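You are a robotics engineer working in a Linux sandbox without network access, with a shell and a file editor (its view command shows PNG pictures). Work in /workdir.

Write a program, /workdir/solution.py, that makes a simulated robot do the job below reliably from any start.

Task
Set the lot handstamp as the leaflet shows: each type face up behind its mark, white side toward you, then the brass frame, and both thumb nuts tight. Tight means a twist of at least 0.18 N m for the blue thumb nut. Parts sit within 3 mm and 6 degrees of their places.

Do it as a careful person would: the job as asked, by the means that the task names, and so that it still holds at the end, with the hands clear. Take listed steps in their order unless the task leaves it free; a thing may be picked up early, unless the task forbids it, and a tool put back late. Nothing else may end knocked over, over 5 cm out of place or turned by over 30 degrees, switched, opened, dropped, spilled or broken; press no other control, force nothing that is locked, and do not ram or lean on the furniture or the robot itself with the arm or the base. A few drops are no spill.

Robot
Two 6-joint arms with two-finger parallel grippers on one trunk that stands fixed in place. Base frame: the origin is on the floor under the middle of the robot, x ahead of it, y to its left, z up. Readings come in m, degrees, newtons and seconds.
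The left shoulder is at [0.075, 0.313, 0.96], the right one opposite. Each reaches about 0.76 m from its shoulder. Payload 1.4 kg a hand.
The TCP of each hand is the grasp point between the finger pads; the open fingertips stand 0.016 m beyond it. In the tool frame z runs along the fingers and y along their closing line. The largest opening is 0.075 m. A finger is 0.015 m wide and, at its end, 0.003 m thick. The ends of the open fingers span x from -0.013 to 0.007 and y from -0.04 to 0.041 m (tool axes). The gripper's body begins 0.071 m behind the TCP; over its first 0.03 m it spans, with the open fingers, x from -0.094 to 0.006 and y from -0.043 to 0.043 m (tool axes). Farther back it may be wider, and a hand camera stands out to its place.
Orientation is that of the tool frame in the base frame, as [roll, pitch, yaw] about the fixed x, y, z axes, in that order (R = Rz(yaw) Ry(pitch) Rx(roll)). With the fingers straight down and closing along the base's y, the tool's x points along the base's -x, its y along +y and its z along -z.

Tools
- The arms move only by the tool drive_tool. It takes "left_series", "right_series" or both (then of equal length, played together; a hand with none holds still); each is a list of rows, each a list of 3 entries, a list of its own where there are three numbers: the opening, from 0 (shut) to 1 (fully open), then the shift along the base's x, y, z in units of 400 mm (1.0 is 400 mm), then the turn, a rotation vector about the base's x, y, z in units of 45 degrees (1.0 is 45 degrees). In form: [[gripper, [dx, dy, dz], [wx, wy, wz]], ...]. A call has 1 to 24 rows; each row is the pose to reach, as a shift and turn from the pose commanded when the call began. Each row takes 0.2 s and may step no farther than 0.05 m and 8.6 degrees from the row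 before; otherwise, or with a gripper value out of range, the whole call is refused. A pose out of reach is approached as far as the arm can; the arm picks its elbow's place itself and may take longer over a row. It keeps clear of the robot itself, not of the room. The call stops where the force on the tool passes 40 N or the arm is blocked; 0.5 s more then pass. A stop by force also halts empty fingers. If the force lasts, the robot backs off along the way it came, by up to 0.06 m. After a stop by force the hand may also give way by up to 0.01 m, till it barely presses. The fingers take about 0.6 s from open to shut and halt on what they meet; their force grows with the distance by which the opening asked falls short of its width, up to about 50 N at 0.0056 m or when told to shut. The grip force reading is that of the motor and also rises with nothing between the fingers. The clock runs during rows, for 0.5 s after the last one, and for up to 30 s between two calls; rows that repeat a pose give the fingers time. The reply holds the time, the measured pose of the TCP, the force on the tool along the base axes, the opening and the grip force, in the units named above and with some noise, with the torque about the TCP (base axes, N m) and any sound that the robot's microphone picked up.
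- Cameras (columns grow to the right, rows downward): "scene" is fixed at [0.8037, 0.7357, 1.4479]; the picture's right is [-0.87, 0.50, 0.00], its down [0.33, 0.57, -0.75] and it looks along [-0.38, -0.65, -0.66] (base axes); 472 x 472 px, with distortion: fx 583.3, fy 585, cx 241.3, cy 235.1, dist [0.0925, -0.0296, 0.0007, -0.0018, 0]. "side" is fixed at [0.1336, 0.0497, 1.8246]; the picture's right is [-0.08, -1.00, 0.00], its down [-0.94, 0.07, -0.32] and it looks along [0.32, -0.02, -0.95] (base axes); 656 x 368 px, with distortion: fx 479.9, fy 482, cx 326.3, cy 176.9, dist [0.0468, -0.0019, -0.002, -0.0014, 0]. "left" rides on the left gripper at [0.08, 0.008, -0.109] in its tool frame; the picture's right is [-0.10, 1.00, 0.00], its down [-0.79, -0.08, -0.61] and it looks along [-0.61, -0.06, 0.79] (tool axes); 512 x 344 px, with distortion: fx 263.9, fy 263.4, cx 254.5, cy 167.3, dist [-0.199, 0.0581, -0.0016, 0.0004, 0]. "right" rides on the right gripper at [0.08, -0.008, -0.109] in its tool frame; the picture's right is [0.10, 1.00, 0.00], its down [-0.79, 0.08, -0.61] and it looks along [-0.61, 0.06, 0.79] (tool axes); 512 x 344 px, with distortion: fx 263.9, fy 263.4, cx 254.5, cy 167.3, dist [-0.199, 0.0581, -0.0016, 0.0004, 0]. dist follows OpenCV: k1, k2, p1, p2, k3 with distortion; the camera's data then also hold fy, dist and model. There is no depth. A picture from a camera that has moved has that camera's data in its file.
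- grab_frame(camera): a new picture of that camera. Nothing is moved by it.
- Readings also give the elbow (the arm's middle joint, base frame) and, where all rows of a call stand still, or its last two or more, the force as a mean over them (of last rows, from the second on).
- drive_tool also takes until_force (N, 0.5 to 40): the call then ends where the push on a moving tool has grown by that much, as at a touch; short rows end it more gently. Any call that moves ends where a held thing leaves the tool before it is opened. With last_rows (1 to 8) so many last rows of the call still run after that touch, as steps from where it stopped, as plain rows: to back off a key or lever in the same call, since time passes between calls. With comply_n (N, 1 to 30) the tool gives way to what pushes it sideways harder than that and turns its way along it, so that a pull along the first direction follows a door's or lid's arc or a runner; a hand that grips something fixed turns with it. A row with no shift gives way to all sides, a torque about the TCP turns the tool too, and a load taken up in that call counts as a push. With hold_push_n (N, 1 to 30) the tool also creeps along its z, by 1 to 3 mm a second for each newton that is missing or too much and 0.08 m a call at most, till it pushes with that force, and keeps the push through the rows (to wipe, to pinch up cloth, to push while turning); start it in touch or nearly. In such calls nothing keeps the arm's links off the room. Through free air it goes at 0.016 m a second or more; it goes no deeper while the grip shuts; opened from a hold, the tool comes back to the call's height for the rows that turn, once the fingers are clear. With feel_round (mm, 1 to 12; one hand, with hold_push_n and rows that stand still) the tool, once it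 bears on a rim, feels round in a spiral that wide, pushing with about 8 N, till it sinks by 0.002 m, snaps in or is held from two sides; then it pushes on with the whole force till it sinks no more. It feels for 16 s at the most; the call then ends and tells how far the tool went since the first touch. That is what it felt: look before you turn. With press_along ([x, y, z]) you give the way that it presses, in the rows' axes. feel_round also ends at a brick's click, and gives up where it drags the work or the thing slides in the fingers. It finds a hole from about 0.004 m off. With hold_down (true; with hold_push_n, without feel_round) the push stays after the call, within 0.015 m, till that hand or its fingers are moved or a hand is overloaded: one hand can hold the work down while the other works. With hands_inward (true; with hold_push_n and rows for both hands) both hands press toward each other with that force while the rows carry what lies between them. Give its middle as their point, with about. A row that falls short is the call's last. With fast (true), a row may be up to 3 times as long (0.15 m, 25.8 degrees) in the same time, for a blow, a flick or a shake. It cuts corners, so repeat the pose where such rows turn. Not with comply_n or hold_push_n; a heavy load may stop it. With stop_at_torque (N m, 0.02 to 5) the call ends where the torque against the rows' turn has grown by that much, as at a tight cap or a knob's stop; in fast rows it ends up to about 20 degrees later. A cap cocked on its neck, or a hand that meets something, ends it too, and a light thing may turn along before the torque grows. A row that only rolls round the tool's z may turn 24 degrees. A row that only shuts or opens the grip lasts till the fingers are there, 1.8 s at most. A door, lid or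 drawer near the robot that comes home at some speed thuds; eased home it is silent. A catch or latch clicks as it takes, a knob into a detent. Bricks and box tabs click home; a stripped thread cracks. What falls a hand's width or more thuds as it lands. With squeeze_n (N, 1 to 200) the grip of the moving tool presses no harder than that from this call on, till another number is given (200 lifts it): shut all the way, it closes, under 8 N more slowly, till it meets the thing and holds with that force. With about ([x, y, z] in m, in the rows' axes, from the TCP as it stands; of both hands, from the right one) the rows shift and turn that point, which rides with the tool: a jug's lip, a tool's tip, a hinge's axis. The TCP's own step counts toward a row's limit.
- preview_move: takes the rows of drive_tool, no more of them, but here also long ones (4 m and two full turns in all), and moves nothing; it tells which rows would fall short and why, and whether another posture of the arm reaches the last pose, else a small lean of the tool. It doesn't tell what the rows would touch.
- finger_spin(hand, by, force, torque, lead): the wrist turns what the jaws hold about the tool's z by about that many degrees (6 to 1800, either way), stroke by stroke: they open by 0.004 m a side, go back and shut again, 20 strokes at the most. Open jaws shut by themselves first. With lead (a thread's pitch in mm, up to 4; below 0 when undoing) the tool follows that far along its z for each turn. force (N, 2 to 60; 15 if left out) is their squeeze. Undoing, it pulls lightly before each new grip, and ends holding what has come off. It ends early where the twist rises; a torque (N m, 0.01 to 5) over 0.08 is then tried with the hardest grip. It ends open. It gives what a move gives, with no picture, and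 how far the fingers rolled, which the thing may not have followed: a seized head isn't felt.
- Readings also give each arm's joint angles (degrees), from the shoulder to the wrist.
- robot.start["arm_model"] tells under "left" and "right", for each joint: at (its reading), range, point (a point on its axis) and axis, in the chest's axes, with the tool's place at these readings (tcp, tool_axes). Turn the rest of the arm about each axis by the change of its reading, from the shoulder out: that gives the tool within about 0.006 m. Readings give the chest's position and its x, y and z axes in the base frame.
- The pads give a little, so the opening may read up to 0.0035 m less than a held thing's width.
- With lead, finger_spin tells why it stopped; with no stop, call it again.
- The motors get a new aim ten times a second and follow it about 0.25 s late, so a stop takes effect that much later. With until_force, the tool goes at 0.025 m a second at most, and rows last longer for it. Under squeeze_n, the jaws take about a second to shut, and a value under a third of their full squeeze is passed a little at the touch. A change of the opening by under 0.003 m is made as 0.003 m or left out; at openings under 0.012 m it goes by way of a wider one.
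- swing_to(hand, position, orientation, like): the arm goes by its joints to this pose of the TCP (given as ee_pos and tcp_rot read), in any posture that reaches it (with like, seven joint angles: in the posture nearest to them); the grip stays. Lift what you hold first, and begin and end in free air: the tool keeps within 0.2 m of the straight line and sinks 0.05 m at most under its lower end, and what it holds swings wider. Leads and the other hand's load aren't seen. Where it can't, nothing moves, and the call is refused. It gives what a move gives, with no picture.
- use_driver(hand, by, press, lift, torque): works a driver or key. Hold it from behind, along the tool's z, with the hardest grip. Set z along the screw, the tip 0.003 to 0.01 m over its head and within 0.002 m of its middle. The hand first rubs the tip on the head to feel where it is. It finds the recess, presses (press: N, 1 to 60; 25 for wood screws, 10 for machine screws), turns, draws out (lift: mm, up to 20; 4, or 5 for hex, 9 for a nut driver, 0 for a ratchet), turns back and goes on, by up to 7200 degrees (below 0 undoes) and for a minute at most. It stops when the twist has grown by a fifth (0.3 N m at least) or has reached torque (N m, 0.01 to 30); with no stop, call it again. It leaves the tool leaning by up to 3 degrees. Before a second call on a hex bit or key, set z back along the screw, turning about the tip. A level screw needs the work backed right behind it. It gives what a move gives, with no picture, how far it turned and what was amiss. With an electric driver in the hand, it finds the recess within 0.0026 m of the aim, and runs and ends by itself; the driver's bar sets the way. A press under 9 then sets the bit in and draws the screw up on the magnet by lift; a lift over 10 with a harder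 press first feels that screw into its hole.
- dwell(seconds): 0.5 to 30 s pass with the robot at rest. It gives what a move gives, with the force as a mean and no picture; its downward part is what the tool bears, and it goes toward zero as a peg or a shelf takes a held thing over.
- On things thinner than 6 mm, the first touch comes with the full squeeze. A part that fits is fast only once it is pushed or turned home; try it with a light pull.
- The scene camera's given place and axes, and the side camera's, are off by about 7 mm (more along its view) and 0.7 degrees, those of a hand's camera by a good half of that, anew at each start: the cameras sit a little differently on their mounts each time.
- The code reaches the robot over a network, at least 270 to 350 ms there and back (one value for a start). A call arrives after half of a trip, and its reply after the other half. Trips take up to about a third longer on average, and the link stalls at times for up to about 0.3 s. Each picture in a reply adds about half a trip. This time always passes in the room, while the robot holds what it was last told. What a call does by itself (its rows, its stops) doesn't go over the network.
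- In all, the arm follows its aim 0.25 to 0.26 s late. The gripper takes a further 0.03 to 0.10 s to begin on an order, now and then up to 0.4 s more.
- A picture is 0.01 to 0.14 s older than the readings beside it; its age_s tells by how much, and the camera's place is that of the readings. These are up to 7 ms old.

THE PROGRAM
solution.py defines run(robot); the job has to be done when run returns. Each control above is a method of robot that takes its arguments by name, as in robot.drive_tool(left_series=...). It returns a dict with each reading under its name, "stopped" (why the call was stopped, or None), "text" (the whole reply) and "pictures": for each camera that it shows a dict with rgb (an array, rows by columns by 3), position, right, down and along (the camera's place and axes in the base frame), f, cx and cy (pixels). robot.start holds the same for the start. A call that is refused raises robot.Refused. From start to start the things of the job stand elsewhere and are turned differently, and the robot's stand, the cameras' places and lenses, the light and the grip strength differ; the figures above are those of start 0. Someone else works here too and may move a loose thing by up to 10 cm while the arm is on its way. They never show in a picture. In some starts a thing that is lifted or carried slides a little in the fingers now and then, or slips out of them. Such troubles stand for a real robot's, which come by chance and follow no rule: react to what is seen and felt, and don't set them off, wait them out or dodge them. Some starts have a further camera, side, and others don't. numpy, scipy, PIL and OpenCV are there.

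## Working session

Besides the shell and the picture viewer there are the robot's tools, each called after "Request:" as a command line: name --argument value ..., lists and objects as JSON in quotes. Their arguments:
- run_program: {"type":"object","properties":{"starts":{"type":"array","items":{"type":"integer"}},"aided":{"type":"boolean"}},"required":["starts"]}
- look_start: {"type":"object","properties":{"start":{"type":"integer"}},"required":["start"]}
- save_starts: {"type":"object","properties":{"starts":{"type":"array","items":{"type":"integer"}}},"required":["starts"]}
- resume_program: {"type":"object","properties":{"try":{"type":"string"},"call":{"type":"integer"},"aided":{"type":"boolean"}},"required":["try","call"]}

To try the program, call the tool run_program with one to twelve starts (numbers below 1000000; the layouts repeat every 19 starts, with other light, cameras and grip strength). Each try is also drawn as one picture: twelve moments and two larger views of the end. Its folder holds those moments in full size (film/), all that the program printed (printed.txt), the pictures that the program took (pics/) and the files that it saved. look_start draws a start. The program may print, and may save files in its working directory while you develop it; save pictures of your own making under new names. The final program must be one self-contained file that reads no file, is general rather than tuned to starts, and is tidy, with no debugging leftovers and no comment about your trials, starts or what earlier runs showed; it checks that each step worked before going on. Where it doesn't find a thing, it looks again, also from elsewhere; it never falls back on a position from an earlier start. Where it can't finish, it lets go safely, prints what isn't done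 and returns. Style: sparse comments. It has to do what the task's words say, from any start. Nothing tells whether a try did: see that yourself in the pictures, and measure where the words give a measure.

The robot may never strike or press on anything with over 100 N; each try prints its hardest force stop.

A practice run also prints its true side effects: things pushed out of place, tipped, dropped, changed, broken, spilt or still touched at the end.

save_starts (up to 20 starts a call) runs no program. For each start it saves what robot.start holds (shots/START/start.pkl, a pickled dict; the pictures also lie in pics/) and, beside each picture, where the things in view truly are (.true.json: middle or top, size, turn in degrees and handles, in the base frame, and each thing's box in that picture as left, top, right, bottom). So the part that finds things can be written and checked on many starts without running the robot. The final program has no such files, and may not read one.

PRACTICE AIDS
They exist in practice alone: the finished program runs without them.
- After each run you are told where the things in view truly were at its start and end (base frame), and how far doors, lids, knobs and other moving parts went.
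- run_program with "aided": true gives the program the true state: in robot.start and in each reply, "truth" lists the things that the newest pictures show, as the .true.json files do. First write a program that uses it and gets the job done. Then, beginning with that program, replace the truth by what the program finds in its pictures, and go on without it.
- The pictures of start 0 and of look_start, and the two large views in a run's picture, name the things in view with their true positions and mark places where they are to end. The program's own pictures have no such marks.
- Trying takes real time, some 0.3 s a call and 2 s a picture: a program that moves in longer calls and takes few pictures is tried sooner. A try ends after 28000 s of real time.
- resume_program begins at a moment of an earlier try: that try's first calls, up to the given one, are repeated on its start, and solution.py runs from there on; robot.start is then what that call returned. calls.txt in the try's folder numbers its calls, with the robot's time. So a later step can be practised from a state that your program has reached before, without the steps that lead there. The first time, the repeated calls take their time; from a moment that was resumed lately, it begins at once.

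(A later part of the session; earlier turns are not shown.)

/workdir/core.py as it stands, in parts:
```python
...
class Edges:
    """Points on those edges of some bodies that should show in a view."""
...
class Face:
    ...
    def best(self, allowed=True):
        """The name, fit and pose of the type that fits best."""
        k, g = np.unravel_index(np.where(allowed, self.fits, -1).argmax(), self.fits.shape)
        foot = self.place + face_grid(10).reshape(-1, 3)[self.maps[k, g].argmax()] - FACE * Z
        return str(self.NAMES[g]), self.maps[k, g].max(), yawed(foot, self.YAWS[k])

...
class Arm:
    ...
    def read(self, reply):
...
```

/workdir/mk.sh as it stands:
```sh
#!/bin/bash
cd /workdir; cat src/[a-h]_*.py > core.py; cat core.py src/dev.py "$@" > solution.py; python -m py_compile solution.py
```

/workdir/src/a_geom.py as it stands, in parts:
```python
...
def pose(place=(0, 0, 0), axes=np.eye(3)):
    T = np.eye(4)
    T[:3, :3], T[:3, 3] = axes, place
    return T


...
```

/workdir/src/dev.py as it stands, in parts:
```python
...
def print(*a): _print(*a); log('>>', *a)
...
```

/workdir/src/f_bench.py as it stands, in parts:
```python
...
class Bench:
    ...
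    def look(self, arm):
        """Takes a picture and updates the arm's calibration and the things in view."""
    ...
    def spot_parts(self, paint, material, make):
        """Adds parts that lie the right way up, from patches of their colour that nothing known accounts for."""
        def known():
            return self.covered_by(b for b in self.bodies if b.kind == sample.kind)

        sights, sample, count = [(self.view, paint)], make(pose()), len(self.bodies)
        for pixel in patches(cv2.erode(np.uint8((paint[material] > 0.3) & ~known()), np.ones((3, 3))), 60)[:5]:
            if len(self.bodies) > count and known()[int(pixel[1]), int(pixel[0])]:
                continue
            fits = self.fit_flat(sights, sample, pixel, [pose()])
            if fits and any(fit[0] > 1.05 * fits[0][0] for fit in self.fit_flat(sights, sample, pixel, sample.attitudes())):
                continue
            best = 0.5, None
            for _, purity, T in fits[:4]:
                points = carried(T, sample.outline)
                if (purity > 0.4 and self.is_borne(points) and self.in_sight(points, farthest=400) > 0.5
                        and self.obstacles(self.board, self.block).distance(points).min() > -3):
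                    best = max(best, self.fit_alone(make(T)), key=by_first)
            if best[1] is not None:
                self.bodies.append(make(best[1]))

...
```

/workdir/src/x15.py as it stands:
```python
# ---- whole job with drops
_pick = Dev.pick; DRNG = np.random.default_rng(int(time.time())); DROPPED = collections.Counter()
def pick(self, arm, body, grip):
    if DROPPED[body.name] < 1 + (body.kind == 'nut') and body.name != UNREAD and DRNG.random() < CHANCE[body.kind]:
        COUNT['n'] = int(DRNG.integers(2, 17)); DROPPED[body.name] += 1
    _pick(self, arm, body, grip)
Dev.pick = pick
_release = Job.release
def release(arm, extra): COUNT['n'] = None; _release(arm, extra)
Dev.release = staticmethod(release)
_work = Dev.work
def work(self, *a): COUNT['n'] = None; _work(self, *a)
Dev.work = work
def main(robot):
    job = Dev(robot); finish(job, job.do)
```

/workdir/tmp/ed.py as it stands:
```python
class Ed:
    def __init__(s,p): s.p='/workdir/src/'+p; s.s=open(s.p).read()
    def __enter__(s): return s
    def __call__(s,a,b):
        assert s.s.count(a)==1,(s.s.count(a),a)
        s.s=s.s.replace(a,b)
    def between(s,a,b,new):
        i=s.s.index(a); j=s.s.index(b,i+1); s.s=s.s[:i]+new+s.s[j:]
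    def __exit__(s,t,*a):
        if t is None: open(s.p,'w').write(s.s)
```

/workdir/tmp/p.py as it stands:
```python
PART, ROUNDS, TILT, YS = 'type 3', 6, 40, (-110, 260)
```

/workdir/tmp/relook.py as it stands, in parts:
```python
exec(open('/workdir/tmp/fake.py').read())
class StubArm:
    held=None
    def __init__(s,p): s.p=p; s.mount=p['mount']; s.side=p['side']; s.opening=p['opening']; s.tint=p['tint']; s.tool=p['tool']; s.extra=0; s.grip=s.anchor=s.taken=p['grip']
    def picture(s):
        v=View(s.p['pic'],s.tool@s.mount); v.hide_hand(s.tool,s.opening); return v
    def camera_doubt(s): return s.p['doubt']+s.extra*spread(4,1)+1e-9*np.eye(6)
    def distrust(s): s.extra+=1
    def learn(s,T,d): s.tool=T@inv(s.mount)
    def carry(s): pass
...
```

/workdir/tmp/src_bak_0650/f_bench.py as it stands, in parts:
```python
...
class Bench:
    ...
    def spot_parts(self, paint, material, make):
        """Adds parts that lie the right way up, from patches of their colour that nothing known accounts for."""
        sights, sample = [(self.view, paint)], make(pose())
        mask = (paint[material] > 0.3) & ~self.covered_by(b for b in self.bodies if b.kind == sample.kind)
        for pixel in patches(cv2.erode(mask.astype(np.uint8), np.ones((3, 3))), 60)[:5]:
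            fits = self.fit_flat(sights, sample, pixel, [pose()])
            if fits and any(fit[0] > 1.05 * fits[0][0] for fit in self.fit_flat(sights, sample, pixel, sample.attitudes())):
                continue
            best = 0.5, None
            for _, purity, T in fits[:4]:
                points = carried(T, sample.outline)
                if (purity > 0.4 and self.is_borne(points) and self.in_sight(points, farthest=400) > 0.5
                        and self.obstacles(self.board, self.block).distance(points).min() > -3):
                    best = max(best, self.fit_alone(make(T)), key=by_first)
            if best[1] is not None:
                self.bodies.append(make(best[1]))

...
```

```bash
cd /workdir; cat src/dev.py; grep -n "\.share\|\.edges\|\.merit" src/*.py tmp/{relook,a3,b3,n2,n4,dry,smoke}.py | cut -c1-140
```

```text
# ---- development harness
import pickle, time, sys, traceback, io
np.set_printoptions(precision=1, suppress=True, linewidth=170)
NAMES = {'letter l': 'L', 'letter o': 'O', 'letter t': 'T', 'letter e': 'E', 'letter f': 'F', 'figure one': '1', 'figure two': '2', 'figure three': '3', 'figure four': '4', 'figure five': '5', 'figure seven': '7', 'figure nine': '9'}
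def s6(g): return '[%.1f %.1f %.1f | %.1f %.1f %.1f]' % (*g[:3], *(g[3:] / DEG))
def sp(T): return s6(gap(T, pose()))
TRACE = []
def log(*a): TRACE.append(' '.join(map(str, a)))
_print = print
def print(*a): _print(*a); log('>>', *a)
class Proxy:
    def __init__(s, r): s.r = r; s.n = 0; s.start = r.start; s.Refused = r.Refused; s.log = []; s.last = r.start
    def __getattr__(s, k):
        f = getattr(s.r, k)
        def g(**kw):
            s.n += 1; out = f(**kw); s.last = out
            s.log.append((k, kw, {a: b for a, b in out.items() if a != 'pictures'}))
            if out.get('stopped'): log('   STOP', out['stopped'])
            for l in out.get('text', '').split('\n'):
                if 'sound' in l or 'thud' in l or 'click' in l or 'crack' in l: log('   SOUND', l)
            return out
        return g
def resume(robot, f):
    class U(pickle.Unpickler):
        def find_class(s, m, n): return globals()[n] if n in globals() and isinstance(globals()[n], type) else super().find_class(m, n)
    j, Dev.n = U(open('/workdir/runs/' + f, 'rb')).load(); j.robot = robot; j.grudges = collections.Counter(); j.leaflet = j.bodies[2]; j.sights = []
    j.__dict__.setdefault('used_spots', []); j.__dict__.setdefault('troubled', False); j.__dict__.setdefault('homes', {b.name: b.T for b in j.loose() if b.sure and b.spare and b.standing_type})
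    for a in j.arms: a.robot = robot; a.caution = 0
    for b in j.bodies: b.name = b.kind if b.kind in ('nut', 'frame') else b.name
    return j
def fz(a): return 'F%s M%s o%.1f f%.0f' % (a.reply[a.side + '_contact_force'], a.reply[a.side + '_wrist_torque'], a.opening, a.reply[a.side + '_finger_force'])
def gs(g):
    R = g.tool[:3, :3]; return 'y%d t%d c%.1f' % (round(np.degrees(np.arctan2(-R[0, 1], R[1, 1]))), round(np.degrees(np.arccos(-R[2, 2]))), g.cost)
def short(x):
    if isinstance(x, Arm): return x.side
    if isinstance(x, Body): return x.name + sp(x.T)
    if isinstance(x, Grip): return gs(x)
    if isinstance(x, np.ndarray): return sp(x) if x.shape == (4, 4) else str(x)
    if isinstance(x, (list, tuple)): return '(' + ' '.join(map(short, x)) + ')' if len(x) < 9 else '...'
    if isinstance(x, float): return '%.1f' % x
    return str(x)
def origin(start):
    things = start['truth']; things = things['things'] if isinstance(things, dict) else things
    c = np.array([t['centre'][:2] for t in things if t['name'].endswith('type')]) * 1000
    best = max(((x, y) for x in (428, 478, 528) for y in range(-100, 101, 50)), key=lambda o: (norm(c[:, None] - o - RACK_PLACES, axis=-1) < 3).sum())
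    return np.array((*best, 722.))
class Dev(Job):
    n = 0; org = None
    def look(self, arm):
        before = arm.tool; self.edges = None; g0 = arm.anchor
        pre = dict(marks=self.block.print_edges, bodies=[(b.name, b.T.copy(), b.doubt.copy(), b.holder is not None, b.seated) for b in self.bodies], tool=before, doubt=arm.camera_doubt(), mount=arm.mount, opening=arm.opening, side=arm.side, tint=arm.tint, grip=arm.grip, reading=arm.reading)
        try: super().look(arm); ok = True
        except Unseen: ok = False
        v = self.view; Dev.n += 1
        im = cv2.resize((255 * (v.rgb[:, :, ::-1] / 255) ** .7).astype(np.uint8), None, fx=2, fy=2, interpolation=cv2.INTER_CUBIC)
        if self.edges is not None and len(self.edges):
            e = self.edges; o, w, p, r = e.measure(v, np.array([b.T for b in e.bodies]), 2)
            for u, good in zip(v.project(p), abs(o) < 1): cv2.circle(im, tuple((((u + .5) * 2 - .5) * 16).astype(int)), 8, (0, 255, 0) if good else (255, 0, 255), -1, cv2.LINE_AA, 4)
        cv2.imwrite('k%03d.jpg' % Dev.n, im[::-1, ::-1], [cv2.IMWRITE_JPEG_QUALITY, 85])
        pre.update(pic=dict(rgb=v.rgb, f=v.focal[0], fy=v.focal[1], cx=v.centre[0], cy=v.centre[1], dist=v.dist), T=v.T, after=[b.T.copy() for b in self.bodies], truth=self.robot.last.get('truth'))
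        pickle.dump(pre, open('k%03d.pkl' % Dev.n, 'wb'))
        slid = gap(pose(-10 * Z) @ arm.anchor @ inv(pose(-10 * Z) @ g0), pose()) if arm.held else None
        tr = ''; things = self.robot.last.get('truth') or []
        if isinstance(things, dict): things = things.get('things', [])
        if things and self.org is None: self.org = origin(self.robot.start)
        if things and arm.held:
            b = arm.held; pts = carried(b.T, b.outline); mid = carried(b.T, ((b.outline.min(0) + b.outline.max(0)) / 2)[None])[0]
            c = [t for t in things if t['name'].split()[-1] == b.kind]
            if c:
                t = min(c, key=lambda t: norm(np.array(t['centre']) * 1000 - self.org - mid))
                tr = ' TRUE%s y%.0f t%.0f/%.0f' % (np.array(t['centre']) * 1000 - self.org - mid, (t['yaw'] + 90 - yaw_of(b.T) + 90) % 180 - 90, t.get('tilt', -1), np.degrees(np.arccos(min(b.T[2, 2], 1))))
        log('    k%03d %s t%.0f %.2f%s' % (Dev.n, arm.side[0], arm.reply['clock'], self.share, '' if ok else ' FAILED'), s6(gap(arm.tool, before)), ' '.join('%s:%d/%d' % (b.name.split()[-1], 100 * f[1], f[0]) for b, f in self.found.items() if b.kind != 'fixed' and norm(b.T[:3, 3] - arm.tool[:3, 3]) < 90 or b is self.block),
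            ('held ' + sp(arm.held.T) + (' SLID ' + s6(slid) if norm(slid[:3]) > 1.5 or norm(slid[3:]) > 3 * DEG else '')) if arm.held else '', tr)
        if not ok: raise Unseen('unseen')
    def take_stock(self, arm, *a):
        before = list(self.bodies); super().take_stock(arm, *a)
        gone = [b for b in before if b not in self.bodies and (b.name != UNREAD or not b.standing_type)]; new = [b for b in self.bodies if b not in before]
        if gone or new: log('   stock', *['-' + short(b) for b in gone], *['+' + short(b) + '!' * int(b.sure) for b in new])
    def work(self, arm, *a):
        super().work(arm, *a); log('     work', sp(inv(self.block.T) @ arm.held.T), fz(arm))
    def ck(self, name):
        r = self.robot; self.robot = None; v = self.view; self.view = self.edges = None; self.sights = []
        for a in self.arms: a.robot = None; a.reply = {k: x for k, x in a.reply.items() if k != 'pictures'}
        pickle.dump((self, Dev.n), open(name + '.ck', 'wb')); self.robot = r; self.view = v
        for a in self.arms: a.robot = r
        log('checkpoint', name, 'call', r.n)
    def persist(self, step, *a, **k):
        self.ck('c%d' % self.robot.n); t = time.process_time()
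        def wrapped(*b):
            try: return step(*b)
            except Trouble: raise
            except Exception: print(traceback.format_exc()); raise
        try: return super().persist(wrapped, *a, **k)
        finally: log('done', step.__name__, 'clock %.0f cpu %.0f' % (max(a.reply['clock'] for a in self.arms), time.process_time() - t)); open('trace.txt', 'w').write('\n'.join(TRACE))
def traced(cls, name, show=False):
    f = getattr(cls, name)
    @functools.wraps(f)
    def g(self, *a, **k):
        if not show: log(' ', name, *map(short, a))
        out = f(self, *a, **k)
        if show: log(' ', name, *map(short, a), '->', short(out))
        return out
    setattr(Dev, name, g)
for _n in ('pick', 'put', 'view_from', 'clear_hand', 'move_aside', 'check_line', 'put_back'): traced(Job, _n)
for _n in ('offset', 'strokes_for', 'in_the_way'): traced(Job, _n, True)
_tremble, _send = Arm.tremble, Arm.send
def tremble(self, tools, forces=(0, 0, 0), *a, **k):
    out = _tremble(self, tools, forces, *a, **k)
    if self.held and len(tools) > 2: log('     tremble', 'push' if np.any(forces) else '', sp(self.held.T), fz(self))
    return out
def send(self, aims, openings, may_stop=False, **k):
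    out = _send(self, aims, openings, may_stop, **k)
    if may_stop: log('     send', len(aims), sp(self.tool @ inv(pose(axes=DOWN))), fz(self))
    return out
_settle = Arm.settle
def settle(self, goal, within, *a):
    try: _settle(self, goal, within, *a)
    finally:
        if np.abs(gap(goal, self.tool)[:3]).max() > within + 0.5: log('     settle', within, s6(gap(goal, self.tool)), fz(self))
Arm.tremble, Arm.send, Arm.settle = tremble, send, settle
def run(robot):
    p = Proxy(robot)
    try: main(p)
    except Exception: print(traceback.format_exc())
    open('trace.txt', 'w').write('\n'.join(TRACE))
    pickle.dump(p.log, open('log.pkl', 'wb'))
def finish(job, stage):
    for stage in (stage, job.leave):
        try: stage()
        except (Trouble, job.robot.Refused) as trouble: print('Stopped:', trouble)
    print('Not done: ' + ', '.join(job.undone()) if job.undone() else 'The handstamp is set.')
def main(robot):
    job = Dev(robot); finish(job, job.do)
import types as _t
_m = sys.modules['devmod'] = _t.ModuleType('devmod')
for _k, _v in list(globals().items()):
    if isinstance(_v, type) and _v.__module__ == __name__: _v.__module__ = 'devmod'; setattr(_m, _k, _v)
src/dev.py:51:        before = arm.tool; self.edges = None; g0 = arm.anchor
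src/dev.py:57:        if self.edges is not None and len(self.edges):
src/dev.py:58:            e = self.edges; o, w, p, r = e.measure(v, np.array([b.T for b in e.bodies]), 2)
src/dev.py:73:        log('    k%03d %s t%.0f %.2f%s' % (Dev.n, arm.side[0], arm.reply['clock'], self.share, '' if ok else ' FAILED'), s6(ga
src/dev.py:83:        r = self.robot; self.robot = None; v = self.view; self.view = self.edges = None; self.sights = []
src/f_bench.py:140:            self.share = self.place_camera(view, doubt)
src/f_bench.py:141:            if self.share > 0.4:
src/f_bench.py:148:        self.edges = Edges(view, self.bodies)
src/f_bench.py:149:        camera_doubt, found = adjust(view, self.edges, expected, doubt, (5, 4, 3, 3, 2, 2))
src/f_bench.py:375:        self.merit = best[0]
src/x14.py:22:    log('   spot', kind, '%.2f' % self.merit, *['%s mid%s t%.0f%s' % (b.name, carried(b.T, (b.outline.min(0) + b.outline.max(0
tmp/relook.py:25:        print(f,'%.2f'%j.share,s6(gap(arm.tool,p['tool'])),' '.join('%s:%d/%d'%(b.name.split()[-1],100*x[1],x[0]) for b,x i
tmp/b3.py:14:                b=prev[0]; res.append('%.0f/%.0f(%.2f)%s'%(norm(carried(b.T,17.6*Z[None])[0]-c),np.degrees(np.arccos(b.T[2,2]))
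tmp/n2.py:15:                b=prev[0]; res.append('%.0f/%.0f(%.2f)%s'%(norm(carried(b.T,6.5*Z[None])[0]-c),np.degrees(np.arccos(b.T[2,2].cl
tmp/n4.py:5:f=f.replace("        def starts():","        print(*[(int(a),round(b,2),sp(T)) for a,b,T in flat_fits],self.share,sep=chr(10))\n
```

```bash
cd /workdir; PYTHONPATH=tmp python - <<'E'
from ed import Ed
with Ed('f_bench.py') as rep:
    rep("""            self.share = self.place_camera(view, doubt)
            if self.share > 0.4:""","""            if self.place_camera(view, doubt) > 0.4:""")
    rep("""        self.edges = Edges(view, self.bodies)
        camera_doubt, found = adjust(view, self.edges, expected,""","""        camera_doubt, found = adjust(view, Edges(view, self.bodies), expected,""")
    rep("        self.merit = best[0]\n","")
    rep("sights, sample, count = [(self.view, paint)], make(pose()), len(self.bodies)","sights, sample = [(self.view, paint)], make(pose())")
    rep("if len(self.bodies) > count and known()[","if known()[")
with Ed('dev.py') as rep:
    rep("""class Dev(Job):
    n = 0; org = None
""","""_adjust, LAST = adjust, {}
def adjust(view, edges, *a, **k):
    LAST['edges'] = edges; return _adjust(view, edges, *a, **k)
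class Dev(Job):
    n = 0; org = None; merit = 0
    def place_camera(self, *a):
        self.share = super().place_camera(*a); return self.share
""")
    rep("try: super().look(arm); ok = True","try: super().look(arm); ok = True; self.edges = LAST['edges']")
E
sed -i "s/'%.2f'%j.share,//" tmp/relook.py; sed -i "s/^class StubArm:/Job.merit=0; Job.share=0\nclass StubArm:/" tmp/relook.py
cat src/a_geom.py | head -30; cat tmp/smoke.py; python -m pyflakes --version
```

```text
"""Sets the lot handstamp: eight types, the brass frame and two thumb nuts.

Lengths are in mm. The work frame lies on the stamp board under the middle of
the block, with x away from the robot, y to its left and z up.
"""
import collections
import contextlib
import dataclasses
import functools
import itertools
import operator

import cv2
import numpy as np
from numpy.linalg import inv, norm, solve
from scipy.optimize import linear_sum_assignment
from scipy.spatial.transform import Rotation

DEG = np.pi / 180
X, Y, Z = np.eye(3)
by_first = operator.itemgetter(0)


class Trouble(Exception):
    """A step did not work and has to be begun anew."""


class Unseen(Trouble):
    """A picture could not be made out."""

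# compile-time name check
import ast,sys,builtins
src=open('/workdir/solution.py').read(); t=ast.parse(src)
names={n.id for n in ast.walk(t) if isinstance(n,ast.Name) and isinstance(n.ctx,ast.Load)}
defs={n.id for n in ast.walk(t) if isinstance(n,ast.Name) and not isinstance(n.ctx,ast.Load)}|{n.name for n in ast.walk(t) if isinstance(n,(ast.FunctionDef,ast.ClassDef))}|{n.arg for n in ast.walk(t) if isinstance(n,ast.arg)}|{(a.asname or a.name).split('.')[0] for n in ast.walk(t) if isinstance(n,(ast.Import,ast.ImportFrom)) for a in n.names}|{n.name for n in ast.walk(t) if isinstance(n,ast.ExceptHandler)}
print('undefined:',names-defs-set(dir(builtins)))
python3.13: No module named pyflakes
```

```bash
cd /workdir; ./mk.sh; cat > tmp/unused.py <<'E'
import ast,re,collections
src=open('/workdir/core.py').read(); t=ast.parse(src)
loads=collections.Counter([n.id for n in ast.walk(t) if isinstance(n,ast.Name) and isinstance(n.ctx,ast.Load)]+[n.attr for n in ast.walk(t) if isinstance(n,ast.Attribute) and isinstance(n.ctx,ast.Load)])
defs={n.name for n in ast.walk(t) if isinstance(n,(ast.FunctionDef,ast.ClassDef))}|{(a.asname or a.name) for n in ast.walk(t) if isinstance(n,(ast.Import,ast.ImportFrom)) for a in n.names}|{n.id for n in ast.walk(t) if isinstance(n,ast.Name) and isinstance(n.ctx,ast.Store)}|{n.attr for n in ast.walk(t) if isinstance(n,ast.Attribute) and isinstance(n.ctx,ast.Store)}
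print('unused:',sorted(d for d in defs if not loads[d]))
for f in ast.walk(t):
    if isinstance(f,ast.FunctionDef):
        l={n.id for n in ast.walk(f) if isinstance(n,ast.Name) and isinstance(n.ctx,ast.Load)}
        s={n.id for n in ast.walk(f) if isinstance(n,ast.Name) and isinstance(n.ctx,ast.Store)}|{a.arg for a in f.args.args}
        if s-l-{'_','self'}: print(f.name,s-l-{'_','self'})
print('long:',[(i+1,len(l)) for i,l in enumerate(src.split('\n')) if len(l)>125],'trailing:',[i+1 for i,l in enumerate(src.split('\n')) if l!=l.rstrip()], len(src.split('\n')))
E
python tmp/unused.py; python tmp/smoke.py; echo; cat src/d_arm.py
```

```text
unused: ['_', '__len__', '__post_init__', 'linear_sum_assignment']
long: [(466, 129), (757, 127), (1115, 127), (1194, 131), (1361, 127)] trailing: [756] 2390
undefined: set()

# -------------------------------------------------------------------- arms

JOINTS = [0, 1, 3, 4, 5, 6]
PLAY = np.array([0.45, 1.55, 1.1, 0.9, 0.7, 0.7]) * DEG
BACKLASH = 0.14 * DEG
STIFFNESS = np.array([80, 80, 80, 10, 10, 10]) * 1000.0
TREMBLE = PLAY * (1, 1, -1, 1, 1, 1)
DOWN = np.diag([-1.0, 1.0, -1.0])
FULL_OPENING = 75.0
WRIST = np.array([-44.0, 0, -166])
# Points of the hand, and how far ahead they have to stay of the robot's middle to clear its chest.
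GUARDS, CHEST, CHEST_TOP = np.array([(0, 0, 0), (-34, 0, -63), (52, 0, -138)]), np.array([204, 236, 194]), 890
# The arm follows badly with its elbow straighter than this.
LEAST_BEND = 35 * DEG
MISHAPS = ('out of reach', 'a pose was out of reach'), ('leant on', 'the arm touched something')


class Arm:
    """One arm with its camera. Its joint offsets and its place are learnt from what it sees."""

    def __init__(self, robot, side):
        self.robot, self.side = robot, side
        self.mirror = 1 if side == 'left' else -1
        model = robot.start['arm_model'][side]
        chest = np.array(robot.start['chest position'])
        self.zero = np.radians(model['at'])[JOINTS]
        self.limits = np.radians(model['range'])[JOINTS].T
        self.pivots = (np.array(model['point'])[JOINTS] + chest) * 1000
        self.axes = unit(np.array(model['axis'])[JOINTS])
        self.zero_pose = pose((np.array(model['tcp']) + chest) * 1000,
                              Rotation.from_matrix(np.transpose(model['tool_axes'])).as_matrix())
        self.base = pose()
        self.errors = np.zeros((3, 6))
        self.doubt = np.diag(np.r_[30, 30, 30, DEG * np.r_[0.4, 0.4, 2, 1, 1.2, 1.2, 4, 3, 3, 0, 3, 3, 3, 0, 0],
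                                   np.full(6, BACKLASH)] ** 2)
        self.reading = self.zero
        self.held = self.way = self.tint = None
        # The held thing in the tool frame: as it was taken, after it has slid, and as last seen.
        self.taken = self.anchor = self.grip = None
        self.read(robot.start)
        self.aim, self.sag, self.burden, self.caution = self.reading.copy(), np.zeros(6), 0, 0
        self.asked = self.opening
        self.mount = self.told_mount = inv(self.forward(self.reading)[0]) @ camera_pose(robot.start['pictures'][side])

    def forward(self, q):
        """Tool poses in the base frame and their Jacobians."""
        shape = q.shape[:-1]
        R, t, pivots, axes = np.broadcast_to(np.eye(3), shape + (3, 3)), np.zeros(shape + (3,)), [], []
        for i, (pivot, axis) in enumerate(zip(self.pivots, self.axes)):
            pivots.append(R @ pivot + t)
            axes.append(R @ axis)
            K, angle = skew(axis), (q[..., i] - self.zero[i])[..., None, None]
            R = R @ (np.eye(3) + np.sin(angle) * K + (1 - np.cos(angle)) * (K @ K))
            t = pivots[-1] - R @ pivot
        T = np.zeros(shape + (4, 4))
        T[..., :3, :3], T[..., :3, 3], T[..., 3, 3] = R, t, 1
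        T = T @ self.zero_pose
        pivots, axes = np.stack(pivots, -2), np.stack(axes, -2)
        J = np.concatenate([np.cross(axes, T[..., None, :3, 3] - pivots), axes], -1)
        return T, np.swapaxes(J, -1, -2)

    def inverse(self, goals, q):
        """Joint angles for tool poses in the base frame, and how far they miss."""
        q = np.broadcast_to(q, goals.shape[:-2] + (6,)).copy()
        scale = np.array([1, 1, 1, 200, 200, 200])
        for _ in range(30):
            T, J = self.forward(q)
            miss, J = gap(goals, T) * scale, J * scale[:, None]
            if np.abs(miss).max() < 0.01:
                break
            Jt = np.swapaxes(J, -1, -2)
            step = solve(Jt @ J + 20 * np.eye(6), Jt @ miss[..., None])[..., 0]
            q = np.clip(q + step / np.maximum(np.abs(step).max(-1, keepdims=True) / 0.5, 1), *self.limits)
        return q, norm(miss, axis=-1)

    def joints_for(self, goals):
        """True joint angles for tool poses in the work frame, and a measure of the room left to the arm's limits."""
        goals = inv(self.base) @ goals
        q = np.tile(np.array([0, 30, 95, 45, 90, 0]) * DEG, goals.shape[:-2] + (1,))
        out = carried(goals, WRIST[None])[..., 0, :] - self.pivots[0]
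        heading = np.arctan2(out[..., 1], out[..., 0])
        facing = np.arctan2(-goals[..., 1, 0], -goals[..., 0, 0])
        q[..., 0] = -self.mirror * heading
        q[..., 5] = np.clip(self.mirror * ((facing - heading + np.pi) % (2 * np.pi) - np.pi), -2, 2)
        q, miss = self.inverse(goals, q)
        readings = q - self.error(q)
        to_limit = np.minimum(readings - self.limits[0], self.limits[1] - readings).min(-1)
        guards = carried(self.forward(readings)[0], GUARDS)
        to_chest = (guards[..., 0] - CHEST - self.caution + 3 * np.maximum(guards[..., 2] - CHEST_TOP, 0)).min(-1)
        room = np.minimum.reduce([2 * (readings[..., 2] - LEAST_BEND) / DEG, 4 * to_limit / DEG, 2 * to_chest])
        return q, np.where(miss < 0.5, room, -miss)

    def motor_rims(self, tool):
        """Points round the wrist motor, which stands out from the hand on the side away from the shoulder."""
        wrist = carried(tool, WRIST[None])[0]
        out = unit(np.cross(tool[:3, 2], np.cross(Z, wrist - carried(self.base, self.pivots[:1])[0])))
        angles = np.arange(12)[:, None] * 30 * DEG
        rim = 33 * (np.cos(angles) * tool[:3, 2] + np.sin(angles) * np.cross(out, tool[:3, 2]))
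        return np.vstack([wrist + far * out + rim for far in (45, 65, 85)])

    def tools_at(self, q):
        return self.base @ self.forward(q)[0]

    def weight_arms(self, q):
        """The lever of the hand's weight about each joint, in m."""
        return -self.forward(q)[1][..., 2, :] / 1000

    def error(self, q):
        """How far the true joint angles lie beyond their readings."""
        offsets, flex, slack = self.errors
        return offsets + flex * self.weight_arms(q) + slack

    @property
    def joints(self):
        return self.reading + self.error(self.reading + self.errors[0])

    @property
    def tool(self):
        return self.tools_at(self.joints)

    def read(self, reply):
        self.reply = reply
        T = pose(np.array(reply[self.side + '_ee_pos']) * 1000,
                 Rotation.from_euler('xyz', reply[self.side + '_tcp_rot'], degrees=True).as_matrix())
        reading = self.inverse(T, np.radians(reply[self.side + '_joint angles'])[JOINTS])[0]
        moved, self.reading = np.abs(reading - self.reading), reading
        self.opening = reply[self.side + '_opening'] * 1000
        kept = np.r_[np.ones(18), np.exp(-moved / (0.5 * DEG))]
        self.errors[2] *= kept[18:]
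        self.doubt = self.doubt * np.outer(kept, kept) + np.diag(
            np.r_[np.zeros(6), 1e-5 * (moved.mean() + 2 * moved), np.zeros(6), (1 - kept[18:] ** 2) * BACKLASH ** 2])
        self.carry()
        return reply

    def carry(self):
        if self.held:
            self.held.T = self.tool @ self.grip

    def sensitivity(self):
        """How the camera's pose changes with what is learnt."""
        T, J = self.forward(self.joints)
        tool = self.base @ T
        camera = tool @ self.mount
        J = lever(camera[:3, 3] - tool[:3, 3]) @ np.kron(np.eye(2), self.base[:3, :3]) @ J
        return np.hstack([lever(camera[:3, 3]), J, J * self.weight_arms(self.joints), J])

    def camera_doubt(self):
        H = self.sensitivity()
        return H @ self.doubt @ H.T + spread(0.15, 0.05)

    def distrust(self):
        self.doubt[6:12, 6:12] += DEG ** 2 * np.eye(6)

    def learn(self, camera, doubt):
        H, before = self.sensitivity(), self.camera_doubt()
        gain = self.doubt @ H.T @ inv(before)
        for _ in range(2):
            step = gain @ gap(camera, self.tool @ self.mount)
            self.base = pose(step[:3], turn(step[3:6])) @ self.base
            self.errors += step[6:].reshape(3, 6)
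        self.doubt = self.doubt - gain @ (before - doubt) @ gain.T

    def picture(self):
        """A picture taken at rest."""
        for _ in range(4):
            picture = self.robot.grab_frame(camera=self.side)['pictures'][self.side]
            if norm(gap(camera_pose(picture) @ inv(self.told_mount), self.forward(self.reading)[0])[:3]) < 2.2:
                break
            self.read(self.robot.dwell(seconds=0.5))
        view = View(picture, self.tool @ self.mount)
        view.hide_hand(self.tool, self.opening)
        return view

    def send(self, aims, openings, may_stop=False, **options):
        """Drives through these joint aims, and tells whether it got to their end."""
        openings = np.broadcast_to(openings, len(aims))
        for first in range(0, len(aims), 24):
            steps = gap(self.forward(aims[first:first + 24])[0], self.forward(self.aim)[0])
            rows = [[float(np.clip(o / FULL_OPENING, 0, 1)), (s[:3] / 400).tolist(), (s[3:] / DEG / 45).tolist()]
                    for s, o in zip(steps, openings[first:])]
            self.read(self.robot.drive_tool(**{self.side + '_series': rows}, **options))
            self.aim, self.asked = aims[first:first + 24][-1], openings[first:first + 24][-1]
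            stopped = self.reply['stopped'] or next((why for sign, why in MISHAPS if sign in self.reply['text']), None)
            if stopped:
                self.caution += 10 * ("robot's body" in self.reply['text'])
                self.aim_anew()
                if not may_stop:
                    raise Trouble(stopped)
                return False
            if self.held and not may_stop and self.opening < self.way.width - 6:
                raise Trouble('the %s has slipped out of the fingers' % self.held.name)
        return True

    def aim_anew(self):
        """Sets the commanded pose, which a stop leaves unknown, to where the arm is."""
        self.sag = np.zeros(6)
        self.aim = self.reading + self.bias(self.reading)
        T = self.forward(self.aim)[0]
        with contextlib.suppress(self.robot.Refused):
            self.read(self.robot.swing_to(hand=self.side, position=(T[:3, 3] / 1000).tolist(),
                                          orientation=Rotation.from_matrix(T[:3, :3]).as_euler('xyz', True).tolist(),
                                          like=np.insert(self.aim / DEG, 2, 0).tolist()))

    def follow(self, path, opening=None, **options):
        """Follows true joint angles, leading each joint by the lag of its friction."""
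        path = path - self.error(path)
        lead = np.clip(self.aim - self.reading - self.bias(self.reading), -PLAY / 2, PLAY / 2)
        aims, last = [], self.reading
        for q in path:
            share = np.clip(np.abs(q - last) / (0.15 * DEG), 0, 1)
            lead = lead + share * (np.sign(q - last) * PLAY / 2 - lead)
            aims.append(q + lead)
            last = q
        aims = self.in_rows(np.array(aims) + self.bias(path))
        return self.send(aims, self.asked if opening is None else opening, **options)

    def bias(self, q, force=(0, 0, 0)):
        """How far the aims must lie beyond these joint angles to bear the load and push with a force."""
        force = (np.asarray(force, float) + Z * self.burden) @ self.base[:3, :3]
        return self.sag + (force[..., None, :] @ self.forward(q)[1][..., :3, :])[..., 0, :] / STIFFNESS

    def unload(self):
        """Leaves the weight of the held thing to what it rests on."""
        aim = self.aim - self.bias(self.reading)
        self.burden = 0
        self.send(np.linspace(self.aim, aim + self.sag, 5)[1:], self.asked)

    def tremble(self, tools, forces=(0, 0, 0), strength=1.0, fade=8):
        """Goes through tool poses, one to a row, with a tremor that frees the joints of their friction."""
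        forces = np.broadcast_to(forces, (len(tools), 3))
        rows = np.minimum(np.arange(len(tools) + fade + 1), len(tools) - 1)
        q = self.inverse(inv(self.base) @ np.array(tools), self.joints)[0]
        aims = (q - self.error(q) + self.bias(q, forces))[rows]
        sizes = np.r_[np.full(len(tools), strength), np.linspace(strength, 0.55, fade), 0]
        return self.send(aims + (sizes * (-1) ** np.arange(len(rows)))[:, None] * TREMBLE, self.asked)

    def poise(self, goal, within=0.6, tries=4):
        """Brings the tool to rest at a pose in free air, as closely as the readings can tell."""
        for _ in range(tries):
            self.tremble([goal] * 2, strength=1.3)
            miss = gap(goal, self.tool)
            self.sag += 0.5 * (self.inverse(inv(self.base) @ goal, self.joints)[0] - self.joints)
            self.sag = np.clip(self.sag, -DEG, DEG)
            if norm(miss[:3] * (1, 1, 0.5)) < within:
                break
        return miss

    def in_rows(self, aims):
        rows = [self.aim]
        for aim in aims:
            fine = self.forward(np.linspace(rows[-1], aim, 9))[0]
            steps = gap(fine[1:], fine[:-1])
            n = 8 * max(norm(steps[:, :3], axis=1).max() / 45, norm(steps[:, 3:], axis=1).max() / (8 * DEG))
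            rows += list(np.linspace(rows[-1], aim, int(n) + 2)[1:])
        return np.array(rows[1:])

    def way_along(self, path):
        """The way from the first joint angles to each, in mm; turns and swings of the joints count too."""
        tools = self.forward(path)[0]
        steps = gap(tools[1:], tools[:-1])
        sizes = norm(steps[:, :3], axis=1), 250 * norm(steps[:, 3:], axis=1), 380 * np.abs(np.diff(path, axis=0))[:, :4].max(1)
        return np.r_[0, np.cumsum(np.max(sizes, 0) + 1e-6)]

    def line(self, start, goal, pace, ease=True):
        """True joint angles along a straight move, about `pace` mm to a row."""
        step = gap(goal, start)
        n = int(self.way_along(self.inverse(inv(self.base) @ np.array([start, goal]), self.joints)[0])[1] / pace) + 1 + ease
        shares = np.arange(1, n + 1) / n
        if ease:
            shares = np.sin(shares * np.pi / 2)
        return self.inverse(inv(self.base) @ np.array([nudged(start, step * s) for s in shares]), self.joints)[0]

    def paced(self, knots, pace=32):
        """True joint angles along a way through some knots, slow at both ends."""
        fine = np.vstack([np.linspace(a, b, 12, endpoint=False) for a, b in zip(knots, knots[1:])] + [knots[-1:]])
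        way = self.way_along(fine)
        ends = np.minimum([0.3 * pace, 0.15 * pace, 0.7 * pace], way[-1] * np.array([0.25, 0.1, 0.3]))
        middle = way[-1] - ends[0] - ends[2]
        stops = np.r_[ends[0] + np.linspace(0, middle, int(middle / pace) + 2), way[-1] - ends[1], way[-1]]
        return np.transpose([np.interp(stops, way, joint) for joint in fine.T])

    def slide(self, goal, pace=20, **options):
        return self.follow(self.line(self.tool, goal, pace), **options)

    def settle(self, goal, within, tries=3):
        """Repeats small moves till the readings put the tool at the goal."""
        miss = 0
        for _ in range(tries):
            if miss > 3:
                self.tremble([goal] * 2, fade=4)
            else:
                self.slide(goal)
            miss = np.abs(gap(goal, self.tool)[:3]).max()
            if miss < within:
                break
        if miss > 7:
            raise Trouble('something holds the %s hand back' % self.side)

    def aim_for(self, tool):
        q = self.joints_for(tool)[0]
        return q - self.error(q) + self.bias(q)

    def set_opening(self, opening, rows=2, **options):
        return self.send(np.tile(self.aim, (rows, 1)), opening, **options)
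```

```bash
cd /workdir; sed -i '/linear_sum_assignment/d' src/a_geom.py; sed -i 's/[ ]*$//' src/[a-h]_*.py; ./mk.sh; awk 'length>122 {print FILENAME": "FNR": "length}' src/[a-h]_*.py | wc -l; awk 'length>124 {print FILENAME": "FNR": "$0}' src/[a-h]_*.py; echo "CHANCE = dict(type=0.3, nut=0.5, frame=0.4)" > tmp/p.py; ./mk.sh src/x14.py src/x15.py tmp/p.py
```

```text
10
src/c_vision.py: 93:         good = (norm(found, axis=2) > 0.12) & (alike | (shiny != 0)[:, None] & same_hue | (shiny[:, None] * found[..., 0] > 0.7))
src/c_vision2.py: 97:             'nut': np.maximum(blue, np.where(cast > 0, black.clip(max=0.1), -1)), 'hole': blue, 'metal': -blue, 'brass': brass}
src/d_arm.py: 261:         sizes = norm(steps[:, :3], axis=1), 250 * norm(steps[:, 3:], axis=1), 380 * np.abs(np.diff(path, axis=0))[:, :4].max(1)
src/e_plan.py: 34:             for tilt, off in itertools.product((0, *range(-50, -19, 5), -10, 10, *range(20, 51, 5)), (-5.5, -4, -2, 0, 2, 4, 5.5)):
src/f_bench.py: 88:         ways = np.array(list(itertools.product(range(-120, 121, 20), range(-20, 41 if facing is None else 26, 15), (1, 1.35))))
src/g_job.py: 353:             self.work(arm, [at(-2.5, along, 14), at(-2.5, along, 6), at(6 + more, along, 5), at(2, -1, press)], (3, 3, 2, 3))
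src/g_job.py: 467:             cost, arm, tool = min(((cost + grip.cost + room_cost(arm, obstacles, tool, grip), arm, tool) for arm in self.arms
```

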